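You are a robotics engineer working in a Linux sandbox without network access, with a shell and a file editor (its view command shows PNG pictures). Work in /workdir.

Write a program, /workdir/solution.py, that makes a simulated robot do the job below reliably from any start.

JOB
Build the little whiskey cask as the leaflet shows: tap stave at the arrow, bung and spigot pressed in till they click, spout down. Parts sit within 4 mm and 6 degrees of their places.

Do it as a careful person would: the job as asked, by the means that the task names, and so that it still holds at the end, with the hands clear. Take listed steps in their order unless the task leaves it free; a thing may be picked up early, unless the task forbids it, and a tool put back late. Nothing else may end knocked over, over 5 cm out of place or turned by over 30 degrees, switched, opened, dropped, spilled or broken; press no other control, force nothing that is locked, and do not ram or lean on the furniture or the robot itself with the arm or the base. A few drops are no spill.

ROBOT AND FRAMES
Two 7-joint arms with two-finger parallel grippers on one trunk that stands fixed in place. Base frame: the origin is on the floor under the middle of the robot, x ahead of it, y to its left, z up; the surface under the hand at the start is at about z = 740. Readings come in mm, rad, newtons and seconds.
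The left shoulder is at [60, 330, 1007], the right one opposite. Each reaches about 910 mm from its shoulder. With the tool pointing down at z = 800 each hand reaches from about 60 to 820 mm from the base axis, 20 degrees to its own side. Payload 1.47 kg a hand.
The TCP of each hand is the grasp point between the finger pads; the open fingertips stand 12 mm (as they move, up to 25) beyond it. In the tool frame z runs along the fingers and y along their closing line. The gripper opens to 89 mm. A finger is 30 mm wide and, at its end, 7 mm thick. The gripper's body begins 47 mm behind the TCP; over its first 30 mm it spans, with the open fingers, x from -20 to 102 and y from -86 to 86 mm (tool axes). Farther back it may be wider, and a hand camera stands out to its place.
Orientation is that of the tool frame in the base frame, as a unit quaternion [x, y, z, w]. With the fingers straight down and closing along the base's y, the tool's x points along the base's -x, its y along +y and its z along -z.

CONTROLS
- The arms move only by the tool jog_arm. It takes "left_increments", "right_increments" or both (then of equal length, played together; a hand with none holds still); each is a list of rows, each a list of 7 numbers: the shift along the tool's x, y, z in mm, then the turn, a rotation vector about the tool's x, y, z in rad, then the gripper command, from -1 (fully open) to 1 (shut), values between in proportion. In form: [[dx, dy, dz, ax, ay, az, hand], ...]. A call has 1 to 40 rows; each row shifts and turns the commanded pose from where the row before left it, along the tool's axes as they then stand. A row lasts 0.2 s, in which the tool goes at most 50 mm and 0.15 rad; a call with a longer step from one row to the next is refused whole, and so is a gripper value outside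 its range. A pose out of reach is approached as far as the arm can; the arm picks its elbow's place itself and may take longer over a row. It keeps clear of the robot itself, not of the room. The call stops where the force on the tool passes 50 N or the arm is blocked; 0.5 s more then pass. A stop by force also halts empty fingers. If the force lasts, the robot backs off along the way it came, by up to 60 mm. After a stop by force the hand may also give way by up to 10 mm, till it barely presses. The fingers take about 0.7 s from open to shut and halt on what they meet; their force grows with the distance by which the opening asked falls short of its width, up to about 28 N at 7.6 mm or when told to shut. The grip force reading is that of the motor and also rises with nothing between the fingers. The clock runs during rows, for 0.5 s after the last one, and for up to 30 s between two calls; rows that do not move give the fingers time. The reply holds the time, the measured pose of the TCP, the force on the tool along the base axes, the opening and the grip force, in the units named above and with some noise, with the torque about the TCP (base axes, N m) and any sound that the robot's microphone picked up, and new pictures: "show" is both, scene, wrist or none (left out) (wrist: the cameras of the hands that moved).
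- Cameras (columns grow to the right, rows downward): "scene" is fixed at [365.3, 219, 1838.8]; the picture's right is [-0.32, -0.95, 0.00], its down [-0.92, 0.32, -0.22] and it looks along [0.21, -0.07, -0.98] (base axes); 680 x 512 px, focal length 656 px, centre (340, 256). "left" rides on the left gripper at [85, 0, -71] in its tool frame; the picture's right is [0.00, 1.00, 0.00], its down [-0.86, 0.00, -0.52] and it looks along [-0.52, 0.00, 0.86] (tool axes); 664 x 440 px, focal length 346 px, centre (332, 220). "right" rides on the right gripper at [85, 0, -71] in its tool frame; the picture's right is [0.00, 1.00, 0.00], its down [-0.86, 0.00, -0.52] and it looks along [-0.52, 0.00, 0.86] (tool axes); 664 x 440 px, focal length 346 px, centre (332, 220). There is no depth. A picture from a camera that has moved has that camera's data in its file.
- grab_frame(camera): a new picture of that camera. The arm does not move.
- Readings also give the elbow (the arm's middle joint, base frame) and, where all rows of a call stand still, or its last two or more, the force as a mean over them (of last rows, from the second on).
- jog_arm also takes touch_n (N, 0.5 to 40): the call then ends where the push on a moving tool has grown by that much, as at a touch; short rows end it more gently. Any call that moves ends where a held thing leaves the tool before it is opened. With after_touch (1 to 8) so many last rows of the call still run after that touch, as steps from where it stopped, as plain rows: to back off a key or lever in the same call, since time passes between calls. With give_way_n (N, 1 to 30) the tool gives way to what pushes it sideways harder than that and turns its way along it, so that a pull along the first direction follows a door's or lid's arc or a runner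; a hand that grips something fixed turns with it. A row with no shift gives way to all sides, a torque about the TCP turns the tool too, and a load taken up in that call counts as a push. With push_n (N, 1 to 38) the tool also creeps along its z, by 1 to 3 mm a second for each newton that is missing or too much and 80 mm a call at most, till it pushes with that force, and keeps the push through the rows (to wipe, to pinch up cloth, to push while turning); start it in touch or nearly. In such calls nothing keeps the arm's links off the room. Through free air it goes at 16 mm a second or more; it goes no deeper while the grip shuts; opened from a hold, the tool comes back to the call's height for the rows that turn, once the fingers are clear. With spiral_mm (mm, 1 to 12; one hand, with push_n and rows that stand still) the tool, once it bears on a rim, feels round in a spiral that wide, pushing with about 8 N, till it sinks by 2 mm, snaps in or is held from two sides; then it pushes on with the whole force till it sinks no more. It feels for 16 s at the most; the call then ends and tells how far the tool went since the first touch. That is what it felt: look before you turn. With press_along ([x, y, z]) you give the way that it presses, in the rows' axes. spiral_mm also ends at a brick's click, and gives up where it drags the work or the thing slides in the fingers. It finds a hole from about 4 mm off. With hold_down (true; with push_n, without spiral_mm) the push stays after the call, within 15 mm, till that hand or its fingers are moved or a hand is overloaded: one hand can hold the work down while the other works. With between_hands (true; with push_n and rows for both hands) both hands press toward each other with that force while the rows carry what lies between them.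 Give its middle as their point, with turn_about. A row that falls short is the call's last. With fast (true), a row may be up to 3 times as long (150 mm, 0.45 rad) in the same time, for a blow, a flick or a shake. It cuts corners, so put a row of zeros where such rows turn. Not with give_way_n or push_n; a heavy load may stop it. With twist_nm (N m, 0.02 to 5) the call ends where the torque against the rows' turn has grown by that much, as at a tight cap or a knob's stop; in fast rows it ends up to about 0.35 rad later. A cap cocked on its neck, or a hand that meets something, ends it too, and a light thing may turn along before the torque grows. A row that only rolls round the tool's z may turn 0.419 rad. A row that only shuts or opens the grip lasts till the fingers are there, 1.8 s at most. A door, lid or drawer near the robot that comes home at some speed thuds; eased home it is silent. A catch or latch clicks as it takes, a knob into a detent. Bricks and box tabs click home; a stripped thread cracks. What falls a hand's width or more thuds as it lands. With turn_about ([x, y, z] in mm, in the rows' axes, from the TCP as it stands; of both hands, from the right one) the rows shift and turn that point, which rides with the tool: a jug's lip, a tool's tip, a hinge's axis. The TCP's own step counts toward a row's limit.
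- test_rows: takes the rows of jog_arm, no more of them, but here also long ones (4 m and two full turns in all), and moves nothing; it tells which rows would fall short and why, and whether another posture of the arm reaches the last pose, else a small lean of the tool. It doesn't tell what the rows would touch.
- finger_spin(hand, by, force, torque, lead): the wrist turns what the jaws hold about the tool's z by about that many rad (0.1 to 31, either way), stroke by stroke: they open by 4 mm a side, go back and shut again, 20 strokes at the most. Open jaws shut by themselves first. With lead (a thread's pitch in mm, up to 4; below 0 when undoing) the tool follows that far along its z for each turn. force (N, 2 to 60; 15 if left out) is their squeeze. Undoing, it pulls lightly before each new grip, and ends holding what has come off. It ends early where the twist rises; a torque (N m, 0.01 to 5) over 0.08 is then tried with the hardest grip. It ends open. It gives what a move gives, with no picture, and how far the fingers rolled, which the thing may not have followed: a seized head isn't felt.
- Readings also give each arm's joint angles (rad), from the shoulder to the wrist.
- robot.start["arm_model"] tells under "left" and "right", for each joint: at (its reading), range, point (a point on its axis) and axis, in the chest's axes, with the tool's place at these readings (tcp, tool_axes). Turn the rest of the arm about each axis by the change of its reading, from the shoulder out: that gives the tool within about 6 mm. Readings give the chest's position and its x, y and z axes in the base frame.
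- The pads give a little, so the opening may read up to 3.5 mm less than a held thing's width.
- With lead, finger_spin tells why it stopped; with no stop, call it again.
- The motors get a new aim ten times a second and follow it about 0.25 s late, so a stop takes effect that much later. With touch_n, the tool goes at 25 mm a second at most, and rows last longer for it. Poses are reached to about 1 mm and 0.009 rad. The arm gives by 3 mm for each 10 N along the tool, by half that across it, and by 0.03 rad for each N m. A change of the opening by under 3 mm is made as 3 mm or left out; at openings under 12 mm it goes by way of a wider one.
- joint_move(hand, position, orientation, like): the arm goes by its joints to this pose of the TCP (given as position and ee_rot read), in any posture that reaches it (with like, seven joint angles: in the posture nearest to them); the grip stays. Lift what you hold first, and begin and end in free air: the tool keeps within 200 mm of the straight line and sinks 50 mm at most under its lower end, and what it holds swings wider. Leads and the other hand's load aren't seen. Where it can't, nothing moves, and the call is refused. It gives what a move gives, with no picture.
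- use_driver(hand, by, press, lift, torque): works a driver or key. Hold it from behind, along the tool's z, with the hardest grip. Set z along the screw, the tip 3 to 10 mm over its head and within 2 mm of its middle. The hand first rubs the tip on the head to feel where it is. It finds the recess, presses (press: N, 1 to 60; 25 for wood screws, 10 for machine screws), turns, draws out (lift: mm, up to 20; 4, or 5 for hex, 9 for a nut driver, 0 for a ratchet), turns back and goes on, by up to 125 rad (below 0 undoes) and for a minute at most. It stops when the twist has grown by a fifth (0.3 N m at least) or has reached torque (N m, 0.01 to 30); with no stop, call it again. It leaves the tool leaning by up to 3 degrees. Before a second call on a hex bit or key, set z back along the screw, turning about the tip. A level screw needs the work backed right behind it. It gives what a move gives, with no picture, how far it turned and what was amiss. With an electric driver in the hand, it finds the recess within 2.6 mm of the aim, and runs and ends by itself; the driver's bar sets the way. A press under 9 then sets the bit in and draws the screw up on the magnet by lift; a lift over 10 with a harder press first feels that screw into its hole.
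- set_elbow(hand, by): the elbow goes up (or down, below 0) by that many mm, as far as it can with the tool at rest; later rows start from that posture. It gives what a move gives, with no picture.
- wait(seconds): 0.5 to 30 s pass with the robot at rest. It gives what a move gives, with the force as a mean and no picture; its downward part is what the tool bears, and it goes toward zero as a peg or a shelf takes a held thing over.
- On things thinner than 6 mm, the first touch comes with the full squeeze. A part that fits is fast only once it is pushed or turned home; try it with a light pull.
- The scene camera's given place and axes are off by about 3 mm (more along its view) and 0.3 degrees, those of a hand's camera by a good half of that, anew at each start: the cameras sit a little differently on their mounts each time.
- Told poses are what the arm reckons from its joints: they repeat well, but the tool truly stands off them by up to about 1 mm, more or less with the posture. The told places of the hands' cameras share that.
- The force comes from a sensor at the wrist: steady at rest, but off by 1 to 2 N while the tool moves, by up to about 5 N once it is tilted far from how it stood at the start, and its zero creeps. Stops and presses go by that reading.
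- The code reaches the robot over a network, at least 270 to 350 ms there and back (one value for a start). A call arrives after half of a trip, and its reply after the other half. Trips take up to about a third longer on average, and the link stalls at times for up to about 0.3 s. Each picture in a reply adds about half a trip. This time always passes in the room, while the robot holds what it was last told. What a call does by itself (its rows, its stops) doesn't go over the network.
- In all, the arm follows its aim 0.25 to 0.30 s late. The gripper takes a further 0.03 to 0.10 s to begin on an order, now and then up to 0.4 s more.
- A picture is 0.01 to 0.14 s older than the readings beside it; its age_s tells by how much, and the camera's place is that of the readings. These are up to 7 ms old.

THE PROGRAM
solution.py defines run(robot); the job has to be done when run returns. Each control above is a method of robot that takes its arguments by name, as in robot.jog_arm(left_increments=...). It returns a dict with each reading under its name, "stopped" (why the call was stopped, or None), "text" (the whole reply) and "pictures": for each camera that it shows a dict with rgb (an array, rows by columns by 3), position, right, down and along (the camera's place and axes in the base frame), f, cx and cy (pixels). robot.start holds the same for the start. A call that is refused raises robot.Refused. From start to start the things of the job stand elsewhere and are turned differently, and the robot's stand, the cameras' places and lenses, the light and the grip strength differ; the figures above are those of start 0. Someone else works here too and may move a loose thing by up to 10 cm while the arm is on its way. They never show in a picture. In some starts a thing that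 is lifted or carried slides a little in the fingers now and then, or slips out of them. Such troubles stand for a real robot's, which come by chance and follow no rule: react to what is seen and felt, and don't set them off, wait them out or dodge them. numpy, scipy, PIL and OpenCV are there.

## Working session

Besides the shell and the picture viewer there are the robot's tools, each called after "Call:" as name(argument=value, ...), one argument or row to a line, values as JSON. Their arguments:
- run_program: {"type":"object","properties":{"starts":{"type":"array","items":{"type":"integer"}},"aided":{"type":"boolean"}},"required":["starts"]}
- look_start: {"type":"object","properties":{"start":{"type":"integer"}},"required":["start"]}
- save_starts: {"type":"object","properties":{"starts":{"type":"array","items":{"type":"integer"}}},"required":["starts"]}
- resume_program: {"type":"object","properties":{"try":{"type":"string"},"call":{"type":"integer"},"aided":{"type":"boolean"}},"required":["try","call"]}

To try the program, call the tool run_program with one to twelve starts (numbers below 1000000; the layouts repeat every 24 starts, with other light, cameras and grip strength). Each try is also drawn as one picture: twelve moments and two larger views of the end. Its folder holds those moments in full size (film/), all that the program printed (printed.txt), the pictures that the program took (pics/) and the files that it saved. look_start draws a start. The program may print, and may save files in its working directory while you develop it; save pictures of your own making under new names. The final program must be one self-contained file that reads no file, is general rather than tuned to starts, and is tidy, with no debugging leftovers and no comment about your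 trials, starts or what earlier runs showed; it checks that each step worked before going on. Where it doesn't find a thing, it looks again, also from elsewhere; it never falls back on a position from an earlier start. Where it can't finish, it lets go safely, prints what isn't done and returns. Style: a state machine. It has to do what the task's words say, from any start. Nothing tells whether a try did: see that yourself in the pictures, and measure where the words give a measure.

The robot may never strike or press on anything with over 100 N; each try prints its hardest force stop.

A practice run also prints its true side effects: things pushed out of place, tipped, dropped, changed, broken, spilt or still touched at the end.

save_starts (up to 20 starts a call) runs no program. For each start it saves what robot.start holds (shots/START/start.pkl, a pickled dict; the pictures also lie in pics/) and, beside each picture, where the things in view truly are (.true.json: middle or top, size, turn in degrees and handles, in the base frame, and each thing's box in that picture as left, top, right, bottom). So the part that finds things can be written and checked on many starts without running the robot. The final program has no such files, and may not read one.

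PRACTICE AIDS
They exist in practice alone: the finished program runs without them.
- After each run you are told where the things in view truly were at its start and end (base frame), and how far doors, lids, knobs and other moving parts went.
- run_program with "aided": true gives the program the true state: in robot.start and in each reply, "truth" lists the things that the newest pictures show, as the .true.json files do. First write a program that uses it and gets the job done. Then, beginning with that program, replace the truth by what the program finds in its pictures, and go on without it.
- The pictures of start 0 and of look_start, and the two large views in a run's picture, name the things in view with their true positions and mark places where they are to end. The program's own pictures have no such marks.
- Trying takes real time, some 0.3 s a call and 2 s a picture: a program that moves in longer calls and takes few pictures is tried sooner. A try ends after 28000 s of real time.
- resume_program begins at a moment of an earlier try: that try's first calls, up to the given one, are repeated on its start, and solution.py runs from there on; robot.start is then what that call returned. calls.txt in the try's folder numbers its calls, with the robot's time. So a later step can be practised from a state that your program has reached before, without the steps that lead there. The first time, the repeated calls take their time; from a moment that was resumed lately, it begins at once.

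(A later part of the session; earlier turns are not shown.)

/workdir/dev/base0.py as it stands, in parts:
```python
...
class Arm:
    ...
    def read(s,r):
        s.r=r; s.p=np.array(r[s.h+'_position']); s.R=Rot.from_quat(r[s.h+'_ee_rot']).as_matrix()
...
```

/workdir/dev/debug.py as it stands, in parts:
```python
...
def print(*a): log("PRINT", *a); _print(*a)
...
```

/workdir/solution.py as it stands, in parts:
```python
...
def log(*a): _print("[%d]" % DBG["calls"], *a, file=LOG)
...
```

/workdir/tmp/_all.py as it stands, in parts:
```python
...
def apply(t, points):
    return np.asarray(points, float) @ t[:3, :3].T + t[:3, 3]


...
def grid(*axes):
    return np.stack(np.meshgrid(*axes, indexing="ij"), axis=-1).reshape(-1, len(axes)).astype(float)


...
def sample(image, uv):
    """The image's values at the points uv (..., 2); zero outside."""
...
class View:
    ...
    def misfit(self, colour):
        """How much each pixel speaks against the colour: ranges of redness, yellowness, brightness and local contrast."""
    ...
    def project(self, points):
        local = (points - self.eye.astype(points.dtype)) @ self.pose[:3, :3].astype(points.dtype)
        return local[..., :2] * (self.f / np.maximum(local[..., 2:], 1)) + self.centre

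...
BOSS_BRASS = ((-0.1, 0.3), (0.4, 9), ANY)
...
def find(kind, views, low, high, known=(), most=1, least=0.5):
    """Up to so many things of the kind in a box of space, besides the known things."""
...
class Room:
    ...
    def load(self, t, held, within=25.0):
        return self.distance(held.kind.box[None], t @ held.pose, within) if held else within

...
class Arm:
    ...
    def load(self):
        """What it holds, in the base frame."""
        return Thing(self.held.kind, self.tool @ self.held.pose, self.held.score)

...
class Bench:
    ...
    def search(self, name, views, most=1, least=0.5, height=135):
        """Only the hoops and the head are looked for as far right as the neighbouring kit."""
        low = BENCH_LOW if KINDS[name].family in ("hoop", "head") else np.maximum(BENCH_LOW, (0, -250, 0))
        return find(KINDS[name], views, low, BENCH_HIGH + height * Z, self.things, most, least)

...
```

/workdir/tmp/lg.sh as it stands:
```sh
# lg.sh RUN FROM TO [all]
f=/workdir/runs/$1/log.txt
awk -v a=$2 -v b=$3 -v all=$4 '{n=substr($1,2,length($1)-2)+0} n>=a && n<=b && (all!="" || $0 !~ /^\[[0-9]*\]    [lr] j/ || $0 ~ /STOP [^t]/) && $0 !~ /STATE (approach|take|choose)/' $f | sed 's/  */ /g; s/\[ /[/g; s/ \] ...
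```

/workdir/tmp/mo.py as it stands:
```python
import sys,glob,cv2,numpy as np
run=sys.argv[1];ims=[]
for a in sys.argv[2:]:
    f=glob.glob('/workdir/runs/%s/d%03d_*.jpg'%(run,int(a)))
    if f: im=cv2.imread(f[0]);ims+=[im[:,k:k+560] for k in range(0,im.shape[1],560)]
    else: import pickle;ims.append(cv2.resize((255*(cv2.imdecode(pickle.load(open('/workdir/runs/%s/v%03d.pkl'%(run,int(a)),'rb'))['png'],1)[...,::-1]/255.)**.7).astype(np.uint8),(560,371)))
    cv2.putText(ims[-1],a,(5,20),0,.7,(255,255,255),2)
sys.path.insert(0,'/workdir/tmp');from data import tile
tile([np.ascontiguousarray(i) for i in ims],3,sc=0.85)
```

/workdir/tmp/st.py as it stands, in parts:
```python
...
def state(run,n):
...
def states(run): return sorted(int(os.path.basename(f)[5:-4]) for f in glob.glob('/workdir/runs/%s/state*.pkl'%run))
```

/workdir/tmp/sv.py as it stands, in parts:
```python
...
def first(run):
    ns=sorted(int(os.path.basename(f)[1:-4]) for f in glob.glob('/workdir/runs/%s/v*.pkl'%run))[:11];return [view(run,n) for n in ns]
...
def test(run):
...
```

```bash
cd /workdir; cat src/30_find.py
```

```text
# ---------------------------------------------------------------- finding things

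ANY = (-9, 9)
OAK = ((0.055, 0.5), (-0.08, 9), ANY)
PALE_OAK = ((0.035, 0.25), (-0.1, 0.25), ANY)
GREY = ((-9, -0.06), (-9, -0.15), (-9, 1.6))
UMBER = ((-0.11, 0.14), (-9, -0.07), (-9, 1.6))
PAPER = ((-9, -0.04), (-9, -0.1), (0.6, 9))
IRON = ((-9, 0.08), (-9, 0.15), ANY, (-9, 0.8))
COPPER = ((0.15, 9), (0.03, 9), ANY)
BRASS = ((-0.1, 0.3), (0.22, 9), ANY)
BOSS_BRASS = ((-0.1, 0.3), (0.4, 9), ANY)
WALNUT = ((0.04, 0.4), (-9, -0.02), ANY)


class Kind:
    """What a thing looks like: its shape, a rough outline for searching, and points of its core with their colour.

    rests are the poses in which it stands on the bench; a loose thing may also lie any other way.
    """

    def __init__(self, name, shape, rough, colour, core, rests=(SAME,), flips=(SAME,), loose=True, cell=4.0):
        self.name, self.shape, self.rough, self.colour = name, shape, rough, colour
        self.core, self.rests, self.flips = np.array(core, np.float32), np.array(rests), flips
        self.loose, self.cell = loose, cell
        self.family = name.split()[-1]
        self.round = self.family in ("hoop", "head", "bung")
        self.slack = FREE if loose else FLAT
        self.box = np.array([shape.corners.min(0), shape.corners.max(0)])
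        self.size = norm(self.box[1] - self.box[0])

    def skin(self):
        """Points all over the surface, closely enough spaced to keep a finger clear of it."""
        return surface_points(self.shape.quads, 2.0 if self.size < 400 else 7.0)

    def dots(self):
        """Fewer of them, enough for the gripper's body and the arm."""
        return thinned(self.skin, 6.0)

    def tree(self):
        return cKDTree(self.skin)


class Thing:
    """A thing of a kind at a pose, with the share of its edges that the pictures bore out."""

    def __init__(self, kind, t, score=0.0):
        self.kind, self.pose, self.score = kind, t, score
        self.laid = False  # whether the robot has laid it down where it is

    @property
    def middle(self):
        return apply(self.pose, self.kind.box.mean(0))

    @property
    def quads(self):
        return self.kind.shape.placed(self.pose)

    @property
    def core(self):
        return apply(self.pose, self.kind.core)

    @property
    def skin(self):
        return apply(self.pose, self.kind.skin)

    @property
    def dots(self):
        return apply(self.pose, self.kind.dots)

    @property
    def tilt(self):
        return np.arccos(np.clip(self.pose[2, 2], -1, 1))


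def surface_points(quads, spacing):
    points = []
    for a, b, c, d in quads:
        u, v = grid(*(np.linspace(0, 1, int(length / spacing) + 2)
                      for length in (max(norm(b - a), norm(c - d)), max(norm(d - a), norm(c - b))))).T[..., None]
        points.append((a + (b - a) * u) * (1 - v) + (d + (c - d) * u) * v)
    return thinned(np.concatenate(points), spacing / 2)


def thinned(points, cell):
    return points[np.unique(np.floor(points / cell).astype(np.int64) @ (1, 4099, 4099 ** 2), return_index=True)[1]]


def quads_of(things):
    return np.concatenate([np.zeros((0, 4, 3))] + [thing.quads for thing in things])


def hoop_kind(name, radius, colour):
    return Kind(name, Shape(hoop_rings(radius), spacing=7), Shape(hoop_rings(radius, 16), spacing=25), colour,
                ring(radius - 1.2, 6.3, 12), cell=3.0)


def stave_kind(name, shape):
    return Kind(name, shape, Shape(block((-20.5, 20.5), (-7.5, 3.5), (-62.5, 62.5)), spacing=18), OAK,
                grid((-13, 13), [-2], (-54, 54, 0, -27, 27)),
                rests=[pose(8.5 * Z, about(0, np.pi / 2)), pose(6 * Z, about(0, -np.pi / 2)), pose(65 * Z)],
                flips=(SAME, turn(1, np.pi), pose(-4 * Y) @ turn(2, np.pi), pose(-4 * Y) @ turn(0, np.pi)))


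KINDS = {kind.name: kind for kind in (
    Kind("stand", STAND, Shape(block((-69, 94), (-69, 69), (10, 11)), lathe([(45.9, 41), (45.9, 41.6)], 8), spacing=16), GREY,
         np.r_[grid((-60, 60, 84), (-58, 58), [11]), ring(55, 38, 6)], loose=False, cell=6.0),
    Kind("rack", RACK, Shape(block((-100, 100), (-106, 106), (5, 6)),
                             *(block((x - 11, x + 11), (y - 26, y + 26), (20, 21)) for x, y in SOCKETS), spacing=30), UMBER,
         grid((-88, 88, -40, 40), (-94, 94, -30, 30), [6]), flips=[turn(2, k * np.pi / 2) for k in range(4)], loose=False, cell=6.0),
    Kind("holder", HOLDER, Shape(block((-29.5, 29.5), (-49.5, 49.5), (4, 5)), lathe([(8.5, 21), (8.5, 22)], 8) - 28 * Y, spacing=10),
         UMBER, grid((-23, 23), (-43, 43, 0), [5]), flips=(SAME, turn(2, np.pi)), loose=False),
    Kind("leaflet", LEAFLET, LEAFLET, PAPER,
         [(-96 + 0.581 * (z - 4), y, z) for z in (9, 70, 130) for y in (-204, 204, 0)], loose=False, cell=6.0),
    stave_kind("oak stave", STAVE),
    stave_kind("tap stave", TAP_STAVE),
    hoop_kind("iron hoop", 60.5, IRON),
    hoop_kind("copper hoop", 57.8, COPPER),
    hoop_kind("brass hoop", 55.2, BRASS),
    Kind("head", HEAD, Shape(lathe([(52.4, 9), (52.4, 14), (15.9, 14), (15.9, 28.3), (8, 28.3), (8, 25)], 12), spacing=27), PALE_OAK,
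         np.r_[ring(43, 11, 8), ring(13, 12, 3)], rests=[SAME, pose(28.3 * Z, about(0, np.pi))], flips=(SAME, pose(22 * Z) @ turn(0, np.pi))),
    Kind("bung", BUNG, Shape(lathe([(7.4, -13.5), (7.4, 0), (11.7, 0), (11.7, 14)], 8), spacing=7), WALNUT,
         np.r_[ring(8, 4, 3), ring(-8, 10, 3)],
         rests=[pose(11.7 * Z, about(0, np.pi / 2)), pose(15 * Z, about(0, np.pi)), pose(22 * Z)],
         flips=(SAME, turn(0, np.pi), pose(14 * Z) @ turn(0, np.pi)), cell=2.5),
    Kind("spigot", SPIGOT, Shape(block((-27, 0), (-7.3, 7.3), (-7.2, 7.2)), block((0, 17), (-3.6, 3.6), (-3.6, 3.6)),
                                 block((-26, -5), (-2.7, 2.7), (14, 21)), spacing=7), BRASS,
         [(-22, 0, 0), (12, 0, 0), (-5, 4, -2), (-5, -4, -2), (-20, 4, -2), (-20, -4, -2)],
         rests=[pose(35 * Z), pose(7.8 * Z, about(0, np.pi / 2)), pose(7.8 * Z, about(0, -np.pi / 2))],
         flips=[turn(0, k * np.pi / 2) for k in range(4)], cell=2.5),
)}


class Hull:
    """The cells of a box that have the kind's colour in all views in which no known stave hides them."""

    def __init__(self, kind, views, low, high, known=()):
        self.low, self.cell = np.asarray(low, np.float32), kind.cell
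        self.count = np.ceil((np.asarray(high) - low) / self.cell).astype(int) + 1
        index = np.indices(self.count, np.int16).reshape(3, -1).T
        doubt, seen = np.zeros((2, len(index)), np.float32)
        for v in views:
            misfit = cv2.erode(v.misfit(kind.colour), np.ones((3, 3), np.uint8))
            cells, behind = self.low + index * np.float32(self.cell), np.zeros_like(misfit)
            for thing in sorted(known, key=lambda thing: -norm(thing.middle - v.eye)):
                if thing.kind.family == "stave":
                    behind[v.mask(thing.quads, 2)] = 1 / (norm(thing.middle - v.eye) + 35)
            values = sample(cv2.merge([misfit, v.open, behind]), v.project(cells))
            values *= values[:, 2:] * norm(cells - v.eye.astype(np.float32))[:, None] < 1
            keep = doubt + values[:, 0] < 2.5
            index, doubt, seen = index[keep], (doubt + values[:, 0])[keep], (seen + values[:, 1])[keep]
        self.values = np.zeros(self.count, np.float32)
        worth = np.exp(-doubt * 3 / np.clip(seen, 1, 4)) * (seen > min(2, len(views)) - 0.5)
        self.values[tuple(index.T)] = worth
        self.points = self.low + index[worth > 0.6] * np.float32(self.cell)
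        self.explain(kind, views, known)

    def explain(self, kind, views, known):
        """Keeps as points only the cells whose colour the known things don't account for in two views."""
        bare = np.zeros(len(self.points))
        cover = quads_of([thing for thing in known if thing.kind.name not in ("rack", "holder")])
        for v in views:
            own = (v.misfit(kind.colour) < 0.3) & (v.open > 0) & ~v.mask(cover, 3)
            bare += sample(own.astype(np.float32), v.project(self.points))
        self.points = self.points[bare > min(2, len(views)) - 0.5]

    def solid_points(self):
        """The points that lie in a lump of some size."""
        near = cKDTree(self.points).query_ball_point(self.points, 3 * self.cell, return_length=True)
        return self.points[near > 60].astype(float)

    def at(self, points):
        index = np.round((points - self.low) / self.cell).astype(int)
        within = ((index >= 0) & (index < self.count)).all(-1)
        return self.values[tuple(np.clip(index, 0, self.count - 1).T)] * within


def seed_poses(kind, hull, random, count):
    """Random poses whose cores lie in the hull."""
    rests = kind.rests[random.integers(len(kind.rests), size=count)]
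    r = about(2, random.uniform(-np.pi, np.pi, count)) @ rests[:, :3, :3]
    free = random.random(count) < 0.7 * kind.loose
    r[free] = Rotation.from_rotvec(random.normal(size=(free.sum(), 3)) * random.choice([0.15, 0.5, 1.5], (free.sum(), 1))
                                   ).as_matrix() @ r[free]
    r = r.astype(np.float32)
    p = hull.points[random.integers(len(hull.points), size=count)] + random.uniform(-0.5, 0.5, (count, 3)) * kind.cell
    p -= np.einsum("nij,nj->ni", r, kind.core[random.integers(len(kind.core), size=count)])
    p[~free, 2] = TABLE + rests[~free, 2, 3]
    lack = np.zeros(count)
    for k, point in enumerate(kind.core):
        lack += 1 - hull.at(p + r @ point)
        keep = lack < 0.7 + (0.2 if kind.loose else 0.55) * k
        p, r, lack = p[keep], r[keep], lack[keep]
    return p.astype(np.float32), r, -lack


def merit(kind, p, r, views):
    """How well each of many poses matches the views, by rough outline and colour."""
    rough = kind.rough
    level = np.sum(rough.normals * rough.points, axis=2)[:, None]
    turned = r.transpose(0, 2, 1)
    points = p[:, None] + rough.points.astype(np.float32) @ turned
    ahead = points + rough.tangents.astype(np.float32) @ turned
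    core = p[:, None] + kind.core @ turned
    edge, shown, misfit, seen = np.zeros((4, len(p)))
    for v in views:
        values = sample(cv2.merge([v.misfit(kind.colour), v.open]), v.project(core)).sum(1)
        misfit += values[:, 0]
        seen += values[:, 1]
        k = np.flatnonzero(values[:, 1] > 1)
        facing = np.einsum("nj,nji->ni", v.eye - p[k], r[k]) @ rough.normals.transpose(0, 2, 1) > level
        i, j = np.nonzero((facing[0] != facing[1]) & rough.convex)
        uv = v.project(points[k[i], j])
        along = v.project(ahead[k[i], j]) - uv
        weights = rough.weights[j] * sample(v.open, uv) * norm(along)
        uv[:, 1] += v.size[1] * (np.round(bearing(along) * 8 / np.pi) % 8)
        edge += np.bincount(k[i], weights * sample(v.nearness, uv) / 255, len(p))
        shown += np.bincount(k[i], weights, len(p))
    sunk = np.maximum(0, TABLE - 3 - points[..., 2].min(1))
    return edge / (shown + 10) - 0.8 * (misfit + 1) / (seen + 1) - 0.03 * sunk


def best_apart(p, scores, cell, each, most):
    """The indices of the best scores, with at most so many in each cell of space."""
    order = np.argsort(-scores)
    keys = np.floor(p[order] / cell).astype(np.int64) @ (1, 4099, 4099 ** 2)
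    by_cell = np.argsort(keys, kind="stable")
    rank = np.empty(len(p), int)
    rank[by_cell] = np.arange(len(p)) - np.searchsorted(keys[by_cell], keys[by_cell])
    return order[rank < each][:most]


def likely_poses(kind, views, hull, random, most):
    """The poses that a random search and some hill climbing leave over, best first."""
    count = int(np.clip(len(hull.points) * 100, 6e4, 5e5))
    p, r, scores = seed_poses(kind, hull, random, count)
    if not len(p):
        return []
    k = best_apart(p, scores, kind.size / 10, 40, 8000)
    p, r, scores = p[k], r[k], merit(kind, p[k], r[k], views)
    freedom = np.array([1, 1, 1, 1, 1, 1] if kind.loose else [1, 1, 0, 0, 0, 1])
    for reach, kept in zip((4, 4, 3, 3, 2, 2, 1.5, 1.5, 1, 1), (300, 200, 150, 120, 100, 80, 70, 60, 60, 60)):
        k = best_apart(p, scores, kind.size / 8, 4, kept)
        p, r, scores = p[k], r[k], scores[k]
        steps = random.normal(size=(len(p), 14, 6)) * freedom * (random.random((len(p), 14, 6)) < 0.5)
        steps *= reach * min(1, kind.size / 70) * np.r_[1, 1, 1, [3 / kind.size] * 3]
        steps[:, 0] = 0
        p = (p[:, None] + steps[..., :3]).reshape(-1, 3).astype(np.float32)
        r = (Rotation.from_rotvec(steps[..., 3:].reshape(-1, 3)).as_matrix() @ np.repeat(r, 14, 0)).astype(np.float32)
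        scores = merit(kind, p, r, views)
        k = scores.reshape(-1, 14).argmax(1) + 14 * np.arange(len(p) // 14)
        p, r, scores = p[k], r[k], scores[k]
    poses = []
    for k in np.argsort(-scores):
        t = pose(p[k], Rotation.from_matrix(r[k]).as_matrix())
        if len(poses) < most and all(gap(kind, t, other) > kind.size / 15 for other in poses):
            poses.append(t)
    return poses


def gap(kind, a, b):
    """How far the kind's core at one pose is from its core at another, whichever way round."""
    return norm(apply(a, kind.core)[:, None] - apply(b, kind.core)).min(1).mean()


def tint_share(thing, views, screens):
    """The share of the thing's core that shows its colour where nothing hides it."""
    misfit = seen = 0.0
    for v in views:
        uv = v.project(thing.core[~v.hidden(thing.core, screens)])
        misfit += sample(v.misfit(thing.kind.colour), uv).sum()
        seen += sample(v.open, uv).sum()
    return 1 - (misfit + 0.5) / (seen + 0.5)


def refined(kind, t, views, screens, slack=None, axes=np.eye(3), tint=0.0):
    """The thing at the pose that a fit from t reaches; its score counts edges and colour, of which tint is granted."""
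    views = [v for v in views if v.inside(v.project(apply(t, kind.core))).any()]
    fitted, share, total = fit(kind.shape, t, views, slack or kind.slack, screens=screens, axes=axes)
    thing = Thing(kind, fitted)
    height = apply(fitted, kind.shape.corners)[:, 2].min() - TABLE
    if height > -5:
        thing.score = share * total / (total + 15) * min(1, tint + 1.15 * tint_share(thing, views, screens))
        thing.pose = shifted(fitted, -height * Z) if height < 2 and slack is not IN_HAND else fitted
    return thing


def settled(kind, t, views, screens, tint=0.0):
    """The best fit near t, whichever way round; a weak one is tried again from poses around it."""
    best = max((refined(kind, t @ flip, views, screens, tint=tint) for flip in kind.flips), key=lambda thing: thing.score)
    random = np.random.default_rng(0)
    for k in range(12 * kind.loose):
        if best.score > 0.66:
            break
        jolt = nudged(SAME, random.normal(size=6) * (1.5, 1.5, 1.5, 0.03, 0.03, 0.2))
        thing = refined(kind, best.pose @ kind.flips[k % len(kind.flips)] @ jolt, views, screens, tint=tint)
        if thing.score > best.score:
            best = thing
    if kind.family == "hoop" and best.tilt > np.pi / 2:
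        best.pose = best.pose @ pose(kind.box[1, 2] * Z) @ turn(0, np.pi)
    if kind.round and np.sin(best.tilt) > 0.25:
        best.pose = pose(best.pose[:3, 3], frame(best.pose[:3, 2], np.cross(Z, best.pose[:3, 2])))
    return best


def overlap(a, b):
    """Whether two things would take up the same room."""
    return (norm(a.core[:, None] - b.core).min(1) < 9).sum() > 2 or norm(a.middle - b.middle) < 9


def find(kind, views, low, high, known=(), most=1, least=0.5):
    """Up to so many things of the kind in a box of space, besides the known things."""
    random = np.random.default_rng(len(known) + len(views))
    hull = Hull(kind, views, low, high, known)
    found, misses = [], 0
    while len(found) < most and misses < 3 and len(hull.points) > 3:
        others = list(known) + found
        tried = [refined(kind, t, views, quads_of(others)) for t in likely_poses(kind, views, hull, random, 6 + 2 * (most - len(found)))]
        before = len(found)
        tried.sort(key=lambda thing: -thing.score)
        for thing in tried:
            others = list(known) + found
            if len(found) == most or thing.score < 0.75 * max(least, tried[0].score):
                break
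            if not any(overlap(thing, other) for other in others if other.kind.loose):
                thing = settled(kind, thing.pose, views, quads_of(others))
                if thing.score > least and not any(overlap(thing, other) for other in others if other.kind.loose):
                    found.append(thing)
        misses += len(found) == before
        hull.explain(kind, views, list(known) + found)
    return found
```

```bash
cd /workdir; ls runs/022_start323 | head -30 | tr '\n' ' '; ls -la --time-style=full-iso runs/022_start323/log.txt runs/022_start323/v024.pkl runs/022_start323/calls.txt runs/022_start323/film.png | cut -c30-; cat tmp/sv.py; dmesg 2>/dev/null | tail -5; free -m
```

```text
calls.txt film film.png log.txt pics printed.txt solution.py v003.pkl v005.pkl v007.pkl v009.pkl v011.pkl v014.pkl v016.pkl v018.pkl v020.pkl v022.pkl v024.pkl 474 1970-01-01 00:00:00.000000000 +0000 runs/022_start323/calls.txt
363 1970-01-01 00:00:00.000000000 +0000 runs/022_start323/film.png
969 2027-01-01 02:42:43.016369448 +0000 runs/022_start323/log.txt
269 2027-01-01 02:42:43.884028776 +0000 runs/022_start323/v024.pkl
"""first surveys of runs: what is found, against the layout's truth"""
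from st import *
def first(run):
    ns=sorted(int(os.path.basename(f)[1:-4]) for f in glob.glob('/workdir/runs/%s/v*.pkl'%run))[:11];return [view(run,n) for n in ns]
TN={'head':'cask head','spigot':'brass spigot','stand':'cask stand'}
def test(run):
    lay=int(run.split('start')[1])%24;vs=first(run);r=Fake();j=Job(r);t0=time.time()
    j.find_fixed(vs);miss=j.find_loose(vs);s=''
    for th in j.things:
        n=th.kind.name
        if n in('rack','holder','leaflet'): s+=' %s%.0f'%(n[:2],th.score*100);continue
        T=tr(lay,'oak stave')+tr(lay,'tap stave') if th.kind.family=='stave' else tr(lay,TN.get(n,n))
        e=min([norm(th.middle-t['centre']) for t in T],default=-1)
        s+=' %s%.0f%s'%('' if n=='oak stave' else n[:2],th.score*100,'' if e<6 else '(OFF%.0f)'%e)
    print(run[:3],run[9:],s,miss or '','%.0fs'%(time.time()-t0),flush=True)
if __name__=='__main__':
    for run in sys.argv[1:]: test(os.path.basename(run))
               total        used        free      shared  buff/cache   available
Mem:            3984         335        3691          13         163        3648
Swap:              0           0           0
```

```bash
cd /workdir/tmp; cat > x1.py <<'E'
from sv import *
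import resource
rss=lambda:resource.getrusage(0).ru_maxrss//1024
print('start',rss())
import tracemalloc
g=find.__globals__
def spy(name):
    old=g[name]
    def f(*a,**k):
        tracemalloc.reset_peak();t=time.time();r=old(*a,**k);p=tracemalloc.get_traced_memory()[1]>>20
        if p>150: print(name,a[0].name,p,'MB %.1fs'%(time.time()-t))
        return r
    g[name]=f
for n in ('Hull','likely_poses'): spy(n)
tracemalloc.start();test('022_start323');print(rss())
E
SEE=1 python3 x1.py; cd ..; python3 - <<'E'
import cv2,numpy as np,pickle
ims=[]
for run,ns in (('022_start315',(16,26,28)),('022_start317',(16,26,28))):
    row=[]
    import glob,os
    have=sorted(int(os.path.basename(f)[1:-4]) for f in glob.glob('runs/%s/v*.pkl'%run))
    print(have[:22])
    for n in (have[3],have[11],have[12]):
        row.append(cv2.imdecode(pickle.load(open('runs/%s/v%03d.pkl'%(run,n),'rb'))['png'],1)[...,::-1])
    ims.append(np.hstack(row))
cv2.imwrite('tmp/a.png',cv2.resize(np.vstack(ims),None,fx=.8,fy=.8))
E
```

```text
start 82
likely_poses stand 250 MB 1.4s
Hull rack 163 MB 0.1s
likely_poses rack 204 MB 0.9s
Hull holder 170 MB 0.1s
likely_poses holder 266 MB 1.3s
Hull leaflet 196 MB 0.4s
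likely_poses leaflet 301 MB 2.0s
Hull head 234 MB 0.7s
likely_poses head 328 MB 0.9s
Hull iron hoop 327 MB 1.5s
likely_poses iron hoop 344 MB 0.3s
Hull copper hoop 339 MB 1.5s
likely_poses copper hoop 356 MB 0.3s
Hull brass hoop 351 MB 1.4s
likely_poses brass hoop 353 MB 0.3s
Hull spigot 417 MB 1.9s
likely_poses spigot 269 MB 0.5s
Hull bung 420 MB 2.0s
likely_poses bung 263 MB 0.5s
Hull oak stave 343 MB 1.4s
likely_poses oak stave 392 MB 0.7s
likely_poses oak stave 391 MB 0.8s
likely_poses oak stave 391 MB 0.7s
likely_poses oak stave 391 MB 0.7s
likely_poses oak stave 274 MB 0.3s
022 323  st59 ra38 ho51 le45 he65 ir63 co68 br73 sp71 bu61 71 69 66 66 73 68 57 ta70  41s
635
[3, 5, 7, 9, 11, 14, 16, 18, 20, 22, 24, 27, 29, 31, 34, 36, 38, 41, 43, 54, 55, 56]
[3, 5, 7, 9, 11, 14, 16, 18, 20, 22, 24, 27, 29, 31, 34, 36, 38, 40, 42, 52, 53, 54]
```

View /workdir/tmp/a.png

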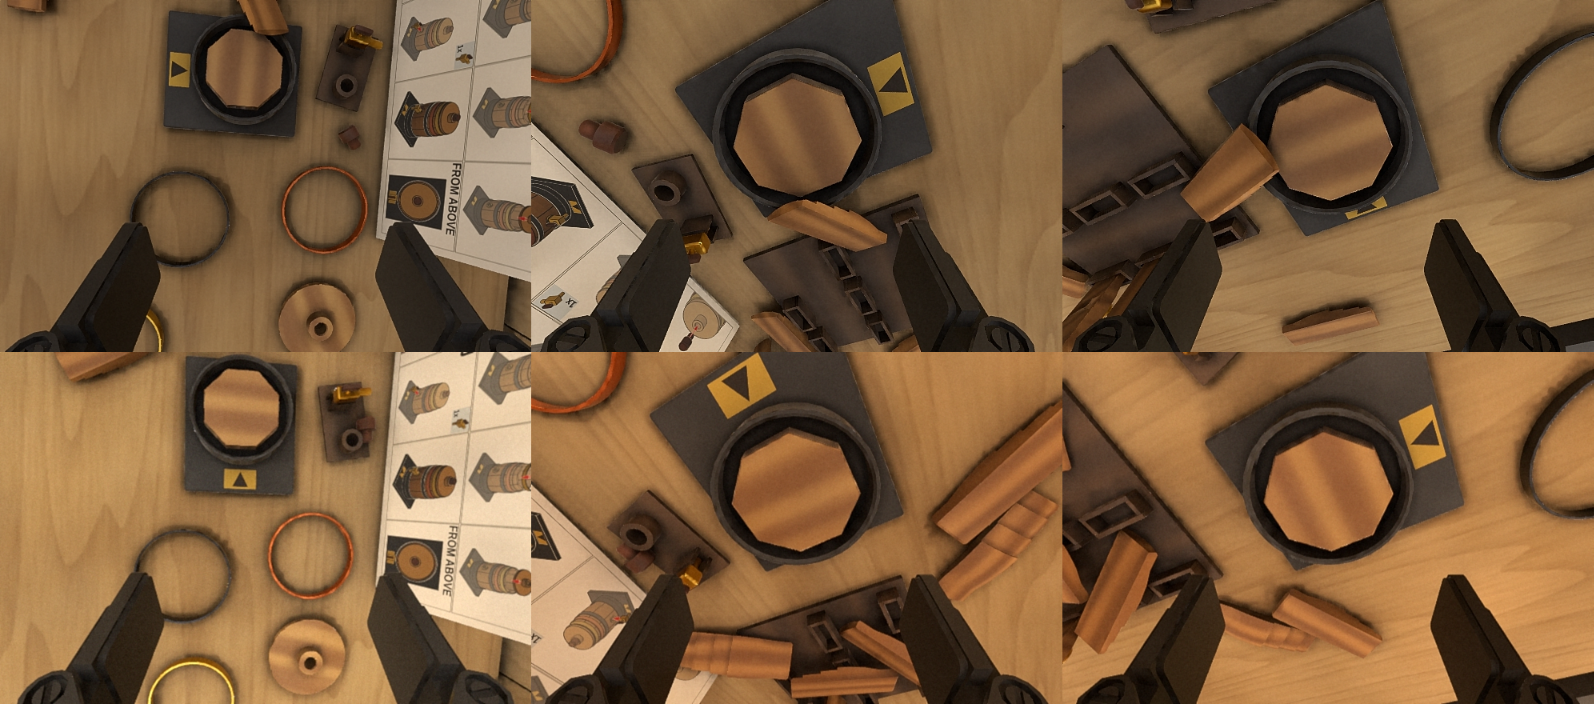

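```bash
cd /workdir; W=150 bash tmp/lg.sh 022_start317 40 62 all | grep -v "^\[..\]   " | cut -c1-150 | head -40; python3 tmp/mo.py 022_start317 42 52 53 54 58 59 60 2>&1 | tail -1
```

```text
[41] l join 0 [567.4 395.9 942.7] w 88.8 F [0.3 0.1 0.1] t 96.7
[42] refit tap stave True 0.72 [576.9 396.4 808.3] tilt 5.8 [0.3 0.5 0.8 0.1 0.1 0.3] ERR [-1.1 -0.6 0.3]
[42] recheck oak stave True [604. 303. 767.] [-0.2 0.2 0.8 0. 0.6 -0.4]
[42] recheck oak stave True [674. 324. 770.] [-0.5 0.7 1.2 0.1 0.1 0.1]
[42] TAKE left tap stave [577. 396. 808.] tilt 6 cost 1.8 final 1 width 11.5 open 27.5 at [0. -2.7 60.4] way [0. 0. -1.] down 6
[43] l jog_ 1 [567.3 396.1 943.8] w 28.0 F [0.5 0.2 0.] t 99.9
[44] l jog_ 1 [567.3 396.1 943.7] w 28.0 F [0.2 0. 0.] t 101.2
[45] l jog_ 2 [572. 396.4 904.7] w 28.0 F [0.2 -0.1 0.3] t 102.7
[46] l jog_ 8 T [574.6 396.9 868.5] w 28.0 F [0.1 0. 0.3] t 105.4
[46] feel left -0.3
[47] l jog_ 1 [574.7 396.9 869.] w 11.6 F [0.5 -0.1 0.4] t 107.3
[48] l jog_ 6 [571.5 396.1 942.3] w 12.0 F [0. -0.4 -6.] t 110.0
[48] STATE set_stave built 0 real 405
[49] r join 0 [420.3 -429.7 1029.8] w 88.8 F [0.8 0.6 -0.3] t 113.6
[50] l join 0 [619.4 21.5 1037.1] w 11.6 F [0.1 0.2 -4.4] t 117.5
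[51] r join 0 [572.9 -155.5 952.6] w 88.8 F [1.3 0.3 0.6] t 121.3
[54] load 0.65 [-4.7 0.2 -0.2 -0.5 -8.8 0.9] ERR [-1.9 0.3 1.]
[55] l jog_ 2 [614.8 22.6 1036.9] w 11.6 F [0.1 0.3 -0.5] t 125.6
[56] l jog_ 1 [614.1 21. 1036.6] w 11.6 F [0.1 0.1 -0.5] t 127.0 heard=thud
[57] l jog_ 1 [614.3 21.1 1036.9] w 11.6 F [0.3 -0.1 -0.6] t 128.2
[58] l jog_ 26 T [615.2 21. 914.5] w 11.6 F [-0.1 0.4 1.7] t 134.7 STOP touch
[58] feel left 5.7
[58] PRINT set_stave: the stave met something on its way down
[58] STATE recover built 0 real 455
[59] l jog_ 13 [617.6 22.4 1036.5] w 11.6 F [0.1 0.3 -0.3] t 138.5
[59] STATE set_stave built 0 real 461
[60] PRINT set_stave: the stand isn't where it was
[60] STATE recover built 0 real 462
[60] STATE set_stave built 0 real 462
[61] PRINT set_stave: the stand isn't where it was
[61] STATE recover built 0 real 463
[61] STATE set_down built 0 real 463
[62] PRINT set_down: the stand isn't where it was
[62] STATE recover built 0 real 465
[62] STATE unload built 0 real 465
FileNotFoundError: [Errno 2] No such file or directory: '/workdir/runs/022_start317/v058.pkl'
```

View /workdir/runs/022_start317/film.png

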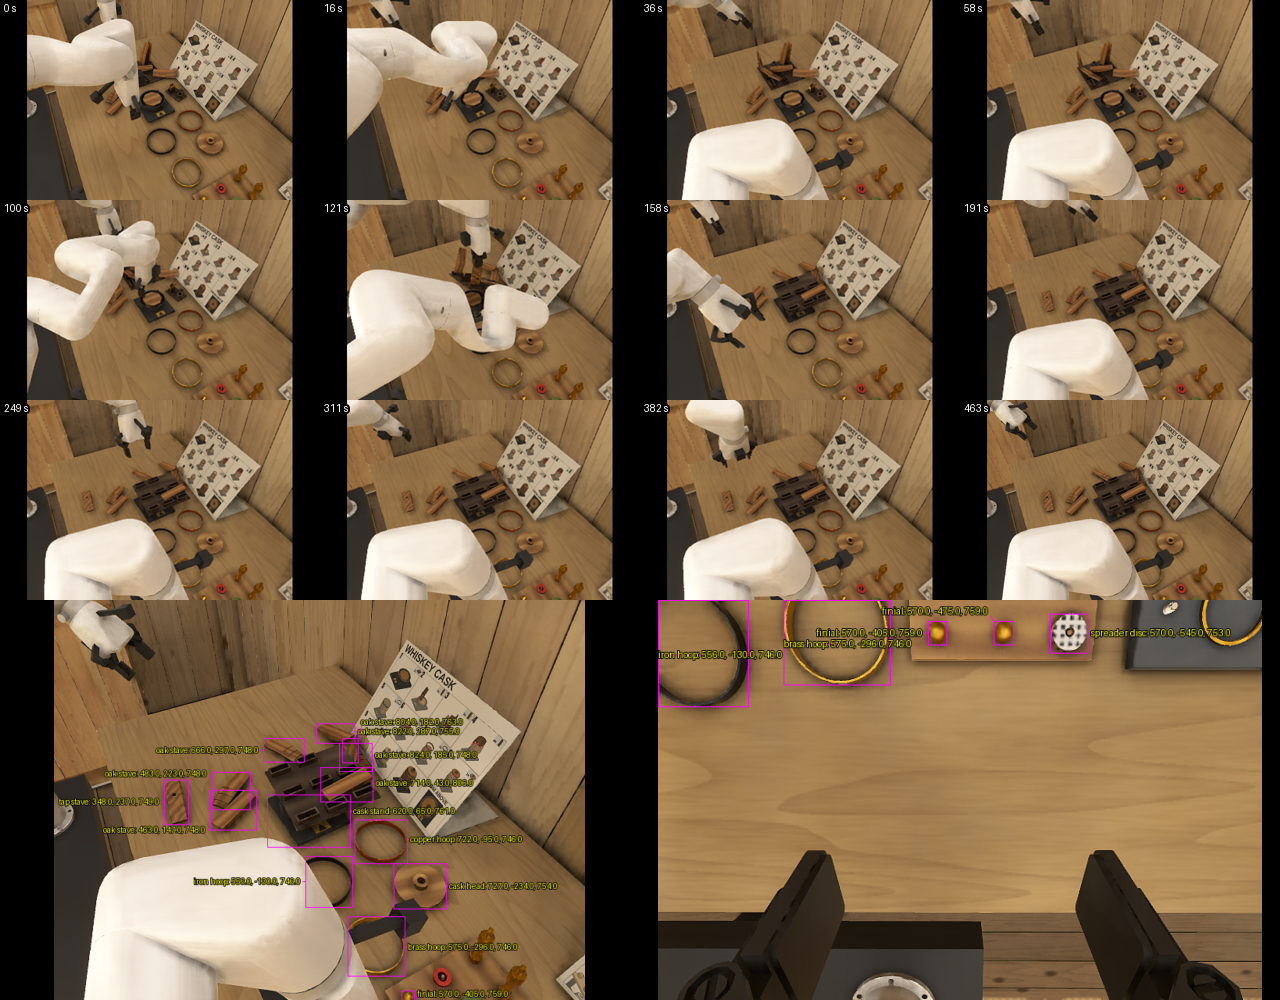

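```bash
cd /workdir; cat > tmp/x1.py <<'E'
import re,glob,numpy as np,collections
out=collections.defaultdict(list)
for f in sorted(glob.glob('/workdir/runs/02[012]*/log.txt')):
    L=open(f).read().split('\n')
    for i,l in enumerate(L):
        m=re.match(r'\[(\d+)\] TAKE (\w+) (.*?) \[(.*?)\] tilt (\d+) cost',l)
        if m and 'SLIDE' not in l:
            k=next((k for k in range(i,i+14) if 'feel left' in L[k]),None)
            if k is None: continue
            F=[re.search(r'F \[(.*?)\]',L[j]) for j in (k-1,k+1,k+2)]
            if all(F):
                F=[np.array(x[1].split(),float) for x in F];d=F[2][2]-F[0][2]
                out[m[3].split()[-1]].append(round(d,1))
                if d<-1.5 or np.abs(F[1]-F[0]).max()>6: print(f.split('/')[-2],m[1],m[3],m[4],m[5],'grip',(F[1]-F[0]).round(1),'lift',(F[2]-F[0]).round(1))
for k,v in out.items(): print(k,len(v),np.percentile(v,[0,5,50,95,100]))
E
python3 tmp/x1.py | tail -32; sed -n 1,75p src/20_view.py; grep -n "STAND\|SOCKETS\|RACK\|HOLDER\|LEAFLET" -A1 src/10_shapes.py | head -30
```

```text
021_start265 357 oak stave 526. 169. 749. 85 grip [ 0.   0.1 -0.7] lift [-0.4  0.3 -1.6]
022_start317 42 tap stave 577. 396. 808. 6 grip [ 0.4 -0.1  0.1] lift [-0.1 -0.4 -6.3]
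022_start318 984 head  823. -268.  754. 0 grip [ 0.   0.2 -0.1] lift [-0.3 -0.4 -1.6]
022_start319 907 copper hoop  737. -101.  746. 0 grip [ 0.  -0.3  0. ] lift [ 0.7 -0.3 -1.6]
stave 222 [-6.3 -1.2 -0.6  0.   0.5]
hoop 27 [-1.6  -1.5  -1.    0.23  0.8 ]
head 9 [-1.6  -1.52 -1.   -0.32 -0.2 ]
bung 11 [-1.   -0.65 -0.2   0.25  0.4 ]
spigot 13 [-1.4  -1.28 -0.6  -0.28 -0.1 ]

# ---------------------------------------------------------------- pictures and fitting shapes to them

def sample(image, uv):
    """The image's values at the points uv (..., 2); zero outside."""
    flat = np.asarray(uv, np.float32).reshape(-1, 2)
    n = len(flat)
    padded = np.zeros((n // 512 + 1, 512, 2), np.float32)
    padded.reshape(-1, 2)[:n] = flat
    values = cv2.remap(image, padded, None, cv2.INTER_LINEAR, borderMode=cv2.BORDER_CONSTANT)
    return values.reshape((-1,) + image.shape[2:])[:n].reshape(uv.shape[:-1] + image.shape[2:])


def blur(image, sigma):
    return cv2.GaussianBlur(image, (0, 0), sigma)


def camera_pose(picture):
    return pose(picture["position"], frame(picture["along"], np.array(picture["right"], float)))


class View:
    """One picture with its camera pose, its colours relative to the bench, and its edges."""

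    def __init__(self, picture, mount=np.eye(4), screens=(), bench=None):
        self.told = camera_pose(picture)
        self.pose = self.told @ mount
        self.f = float(picture["f"])
        self.centre = np.array([picture["cx"], picture["cy"]], np.float32) - 0.5
        self.size = np.array(picture["rgb"].shape[1::-1])
        self.screens = np.concatenate([np.zeros((0, 4, 3))] + list(screens))
        # Highlights are compressed by the camera; undoing that keeps colours alike in sun and shade.
        curve = np.interp(np.arange(256), [0, 190, 218, 245, 255], [0, 190, 222, 267, 297]).astype(np.float32)
        rgb = blur(curve[picture["rgb"]], 0.6)
        smooth = blur(rgb, 0.9) + 4
        red, yellow = np.log(smooth[..., 0] / smooth[..., 1]), np.log(smooth[..., 1] / smooth[..., 2])
        self.bench = self.bench_colour(smooth, red, yellow) if bench is None else bench
        self.red, self.yellow = red - self.bench[0], yellow - self.bench[1]
        self.light = smooth[..., 1] / np.float32(self.bench[2])
        self.contrast = self.light / cv2.morphologyEx(self.light, cv2.MORPH_CLOSE, np.ones((17, 17), np.uint8))
        self.clipped = smooth[..., 0] > 288
        r, g, b = cv2.split(rgb)
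        k_red, k_yellow = np.exp(self.bench[:2]).astype(np.float32)
        channels = cv2.merge([(r + g + b) / 3, 2.5 * (r / k_red - g), g - k_yellow * b])
        scale = 1 / (blur(channels[..., 0].copy(), 4) + 15)
        gx, gy = (cv2.Scharr(channels, -1, *d, scale=1 / 32) for d in ((1, 0), (0, 1)))
        # Edges as vectors of the doubled angle, so that only the part across a given line can be read off.
        doubled = np.dstack([(gx * gx - gy * gy).sum(2), 2 * (gx * gy).sum(2)])
        self.edges = doubled * (scale / (np.sqrt(norm(doubled)) + 1e-6))[..., None]
        self.open = (~self.mask(self.screens, 3)).astype(np.float32)
        self.misfits = {}

    def misfit(self, colour):
        """How much each pixel speaks against the colour: ranges of redness, yellowness, brightness and local contrast."""
        if colour not in self.misfits:
            match = 1
            for image, (low, high), soft in zip((self.red, self.yellow, self.light, self.contrast), colour, (0.05, 0.07, 0.2, 0.15)):
                match = match * np.clip(0.5 + np.minimum(image - low, high - image) / soft, 0, 1)
            self.misfits[colour] = np.where(self.clipped, np.minimum(1 - match, 0.4), 1 - match) * self.open
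        return self.misfits[colour]

    def nearness(self):
        """For eight directions, how near each pixel is to an edge of that direction; stacked into one image."""
        planes = []
        for angle in np.arange(8) * np.pi / 4:
            strength = np.maximum(0, -self.edges @ heading(angle)[:2].astype(np.float32)) ** 2
            plane = strength / (strength + (1.3 * EDGE) ** 2)
            for _ in range(5):
                plane = np.maximum(plane, 0.82 * cv2.dilate(plane, np.ones((3, 3), np.uint8)))
            planes.append((255 * plane * self.open).astype(np.uint8))
        return np.concatenate(planes)

    def bench_colour(self, smooth, red, yellow):
        """The commonest wood colour in the picture: two colour ratios and its brightness."""
91:STAND = Shape(block((-69, 94), (-69, 69), (0, 11)),
92-              lathe([(59.7, 11), (59.7, 41.4), (57.3, 41.4), (55.3, 39.4), (55.3, GROOVE_FLOOR)], 40),
--
94:SOCKETS = [(x, y) for x in (-80, 0, 80) for y in (-72, 0, 72) if (x, y) != (80, -72)]
95:RACK = Shape(block((-100, 100), (-106, 106), (0, 6)), *(socket(x, y) for x, y in SOCKETS), spacing=7)
96:HOLDER = Shape(block((-29.5, 29.5), (-49.5, 49.5), (0, 5)), lathe([(13.9, 5), (13.9, 22), (8.5, 22), (8.5, 5)], 20) - 28 * Y,
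97-               block((-21, 7.5), (15.5, 19.3), (5, 27)), block((-21, 7.5), (30.4, 34.2), (5, 27)), spacing=4)
--
105:LEAFLET = Shape([block((-96, -95), (-210, 210), [4])[0], block((54, 55), (-210, 210), [262])[0]], spacing=10)
106-# The ends of the open fingers in the tool's frame: a pad and a plate on each side.
```

```bash
cd /workdir/tmp; cat > x1.py <<'E'
from st import *
from sv import first
for run in ('022_start317','022_start318'):
    j,st=state(run,states(run)[0]);vs=first(run)
    pts=apply(j.stand,grid(np.arange(58,94,3),np.arange(-30,31,3),[11]))
    a=sum(sample(v.open-v.misfit(BOSS_BRASS),v.project(pts)) for v in vs)/sum(sample(v.open,v.project(pts)) for v in vs)
    print('\n'.join('%d '%(58+3*i)+''.join(str(min(9,int(x*10))) for x in r) for i,r in enumerate(a.reshape(12,-1))))
E
SEE=1 python3 x1.py; cd ..; W=170 bash tmp/lg.sh 022_start316 1000 1100 | grep -v "^\[....\]   " | sed -n '/TAKE.*spigot/,/isn.t in its place/p' | tail -12;  bash tmp/sm.sh 022_start316 | tail -12 | cut -c1-200; ls runs/022_start316 | grep refit | tail -12 | tr '\n' ' '
```

```text
58 000000000000000000000
61 000000000000000000000
64 000000000000000000000
67 000000000000000000000
70 000002333000033310000
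73 000005542000035520000
76 000003540000027830000
79 000005630000026840000
82 000005600000003830000
85 000005300000003510000
88 000001000000001000000
91 000000000000000000000
58 000000000000000000000
61 000000000000000000000
64 000000000000000000000
67 000012210001223100000
70 000013220000222100000
73 000023310000034200000
76 000024420000035300000
79 000026210000024400000
82 000026200000006500000
85 000002100000002300000
88 000001000000000100000
91 000000000000000000000
[1046] TAKE left spigot [563. 455. 759.] tilt 54 cost 2.2 final 1 width 15.6 open 31.6 at [-24.9 0. 21.9] way [0.28 0. -0.96] down 38
[1050] feel left 0.2
[1052] STATE set_spigot built 13 real 2706
[1057] load 0.61 [0.1 -0.2 0.1 0.6 -0.4 -0.3] ERR [-0.5 0.3 0.2]
[1057] sighted True [0.1 0.6 -0.1 0. 0. -0.]
[1062] load 0.63 [0.2 -0.1 0.2 0.3 0.9 -0.2] ERR [-0.5 0.3 0.9]
[1062] sighted True [0.1 0.4 0.2 0. 0. -0.]
[1064] feel left 14.7
[1072] feel left 11.9
  [1017] choose: no spigot can be taken
 1046:Lspigot(563,455 t54 c2) =>13 BAD
  [1102] set_spigot: the spigot isn't in its place
  [1128] choose: no spigot can be taken
  [1151] choose: no spigot can be taken
  [1174] choose: no spigot can be taken
  [1197] choose: no spigot can be taken
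  [1220] choose: no spigot can be taken
  [1243] choose: no spigot can be taken
  [1266] choose: no spigot can be taken
  [1266] Not done: spigot
  [1266] END done built 13 real 3491
d819_refit.jpg d842_refit.jpg d847_refit.jpg d849_refit.jpg d876_refit.jpg d882_refit.jpg d905_refit.jpg d911_refit.jpg d939_refit.jpg d944_refit.jpg d970_refit.jpg d996_refit.jpg 
```

```bash
cd /workdir; W=150 bash tmp/lg.sh 022_start316 1063 1102 all | cut -c1-130 | awk 'NR<=12 || /heard|refit|CONF|STOP/ || NR>36'; W=150 bash tmp/lg.sh 022_start316 988 1017 | grep -E "refit|spigot|missing" | head; python3 tmp/mo.py 022_start316 1102 996
```

```text
[1063] l jog_ 1 [489.3 65.5 828.1] w 16.0 F [-0.1 0.2 2.3] t 2061.4
[1064] l jog_ 12 T [496.9 64.6 828.7] w 16.0 F [-0.1 0.6 2.4] t 2063.8 STOP touch
[1064] feel left 14.7
[1065] l jog_ 4 [513.8 65. 835.2] w 16.0 F [-7.3 3.2 -1.2] t 2082.4 the left tool went since the first touch=[3.6, 1.5, 6.0]
[1066] r jog_ 1 [496.6 -156.4 952.3] w 0.0 F [-1.3 1. 0.2] t 2084.2
[1067] r join 0 [506.5 -365.6 1266.6] w 0.0 F [-1.4 0.8 0.3] t 2087.2
[1068] r join 0 [598.2 57.1 978.7] w 0.0 F [-1.4 0.4 0.4] t 2089.7
[1069] r jog_ 3 [598.7 56.1 958.6] w 0.0 F [-1.2 0.8 1.1] t 2091.4
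[1070] r jog_ 1 [598.2 56.6 957.8] w 0.0 F [-1.6 0.8 0.5] t 2092.6
[1071] r jog_ 1 [599.4 56.8 957.3] w 0.0 F [-1.3 0.7 0.6] t 2093.8
[1072] r jog_ 12 T [599.1 57.5 951.6] w 0.0 F [-1.4 1. 0.5] t 2096.2 STOP touch
[1072] feel left 11.9
[1097] r join 0 [527.8 -161. 1175.7] w 0.0 F [-0.9 1. 0.6] t 2135.0
[1098] r join 0 [514.7 -161. 947.6] w 0.0 F [-0.9 0.7 0.4] t 2137.9
[1099] r jog_ 1 [514.7 -161. 947.5] w 88.8 F [-0.9 0.9 0.4] t 2139.8
[1102] refit spigot True 0.40 [542. 61.3 804.7] tilt 11.7 [2.5 0.5 -6.6 -5.6 7.9 3.4] ERR [11. -1.7 -1.3]
[1102] CONFIRM 13 BAD ERR [0.5 -1. -0.8] stand ERR [-1.8 -0.1 -0.2]
[1102] PRINT set_spigot: the spigot isn't in its place
[1102] STATE recover built 13 real 3030
[1102] STATE survey built 13 real 3030
[996] refit spigot True 0.79 [753.9 143.4 773.9] tilt 0.4 [0. -1.1 -0. 0.4 0.2 -0.1] ERR [-0.1 -0.6 0.9]
[996] TAKE left spigot [754. 143. 774.] tilt 0 cost 3.8 final 0 width 15.6 open 31.6 at [-21.9 0. 20.5] way [0.14 0. -0.99] down 8
[1017] refit spigot True 0.46 [566.5 447.3 776.2] tilt 149.0 [0.1 1.9 7.4 50.1 -163.8 -47.5] ERR [2.5 -7.7 17.2]
[1017] PRINT choose: no spigot can be taken
```

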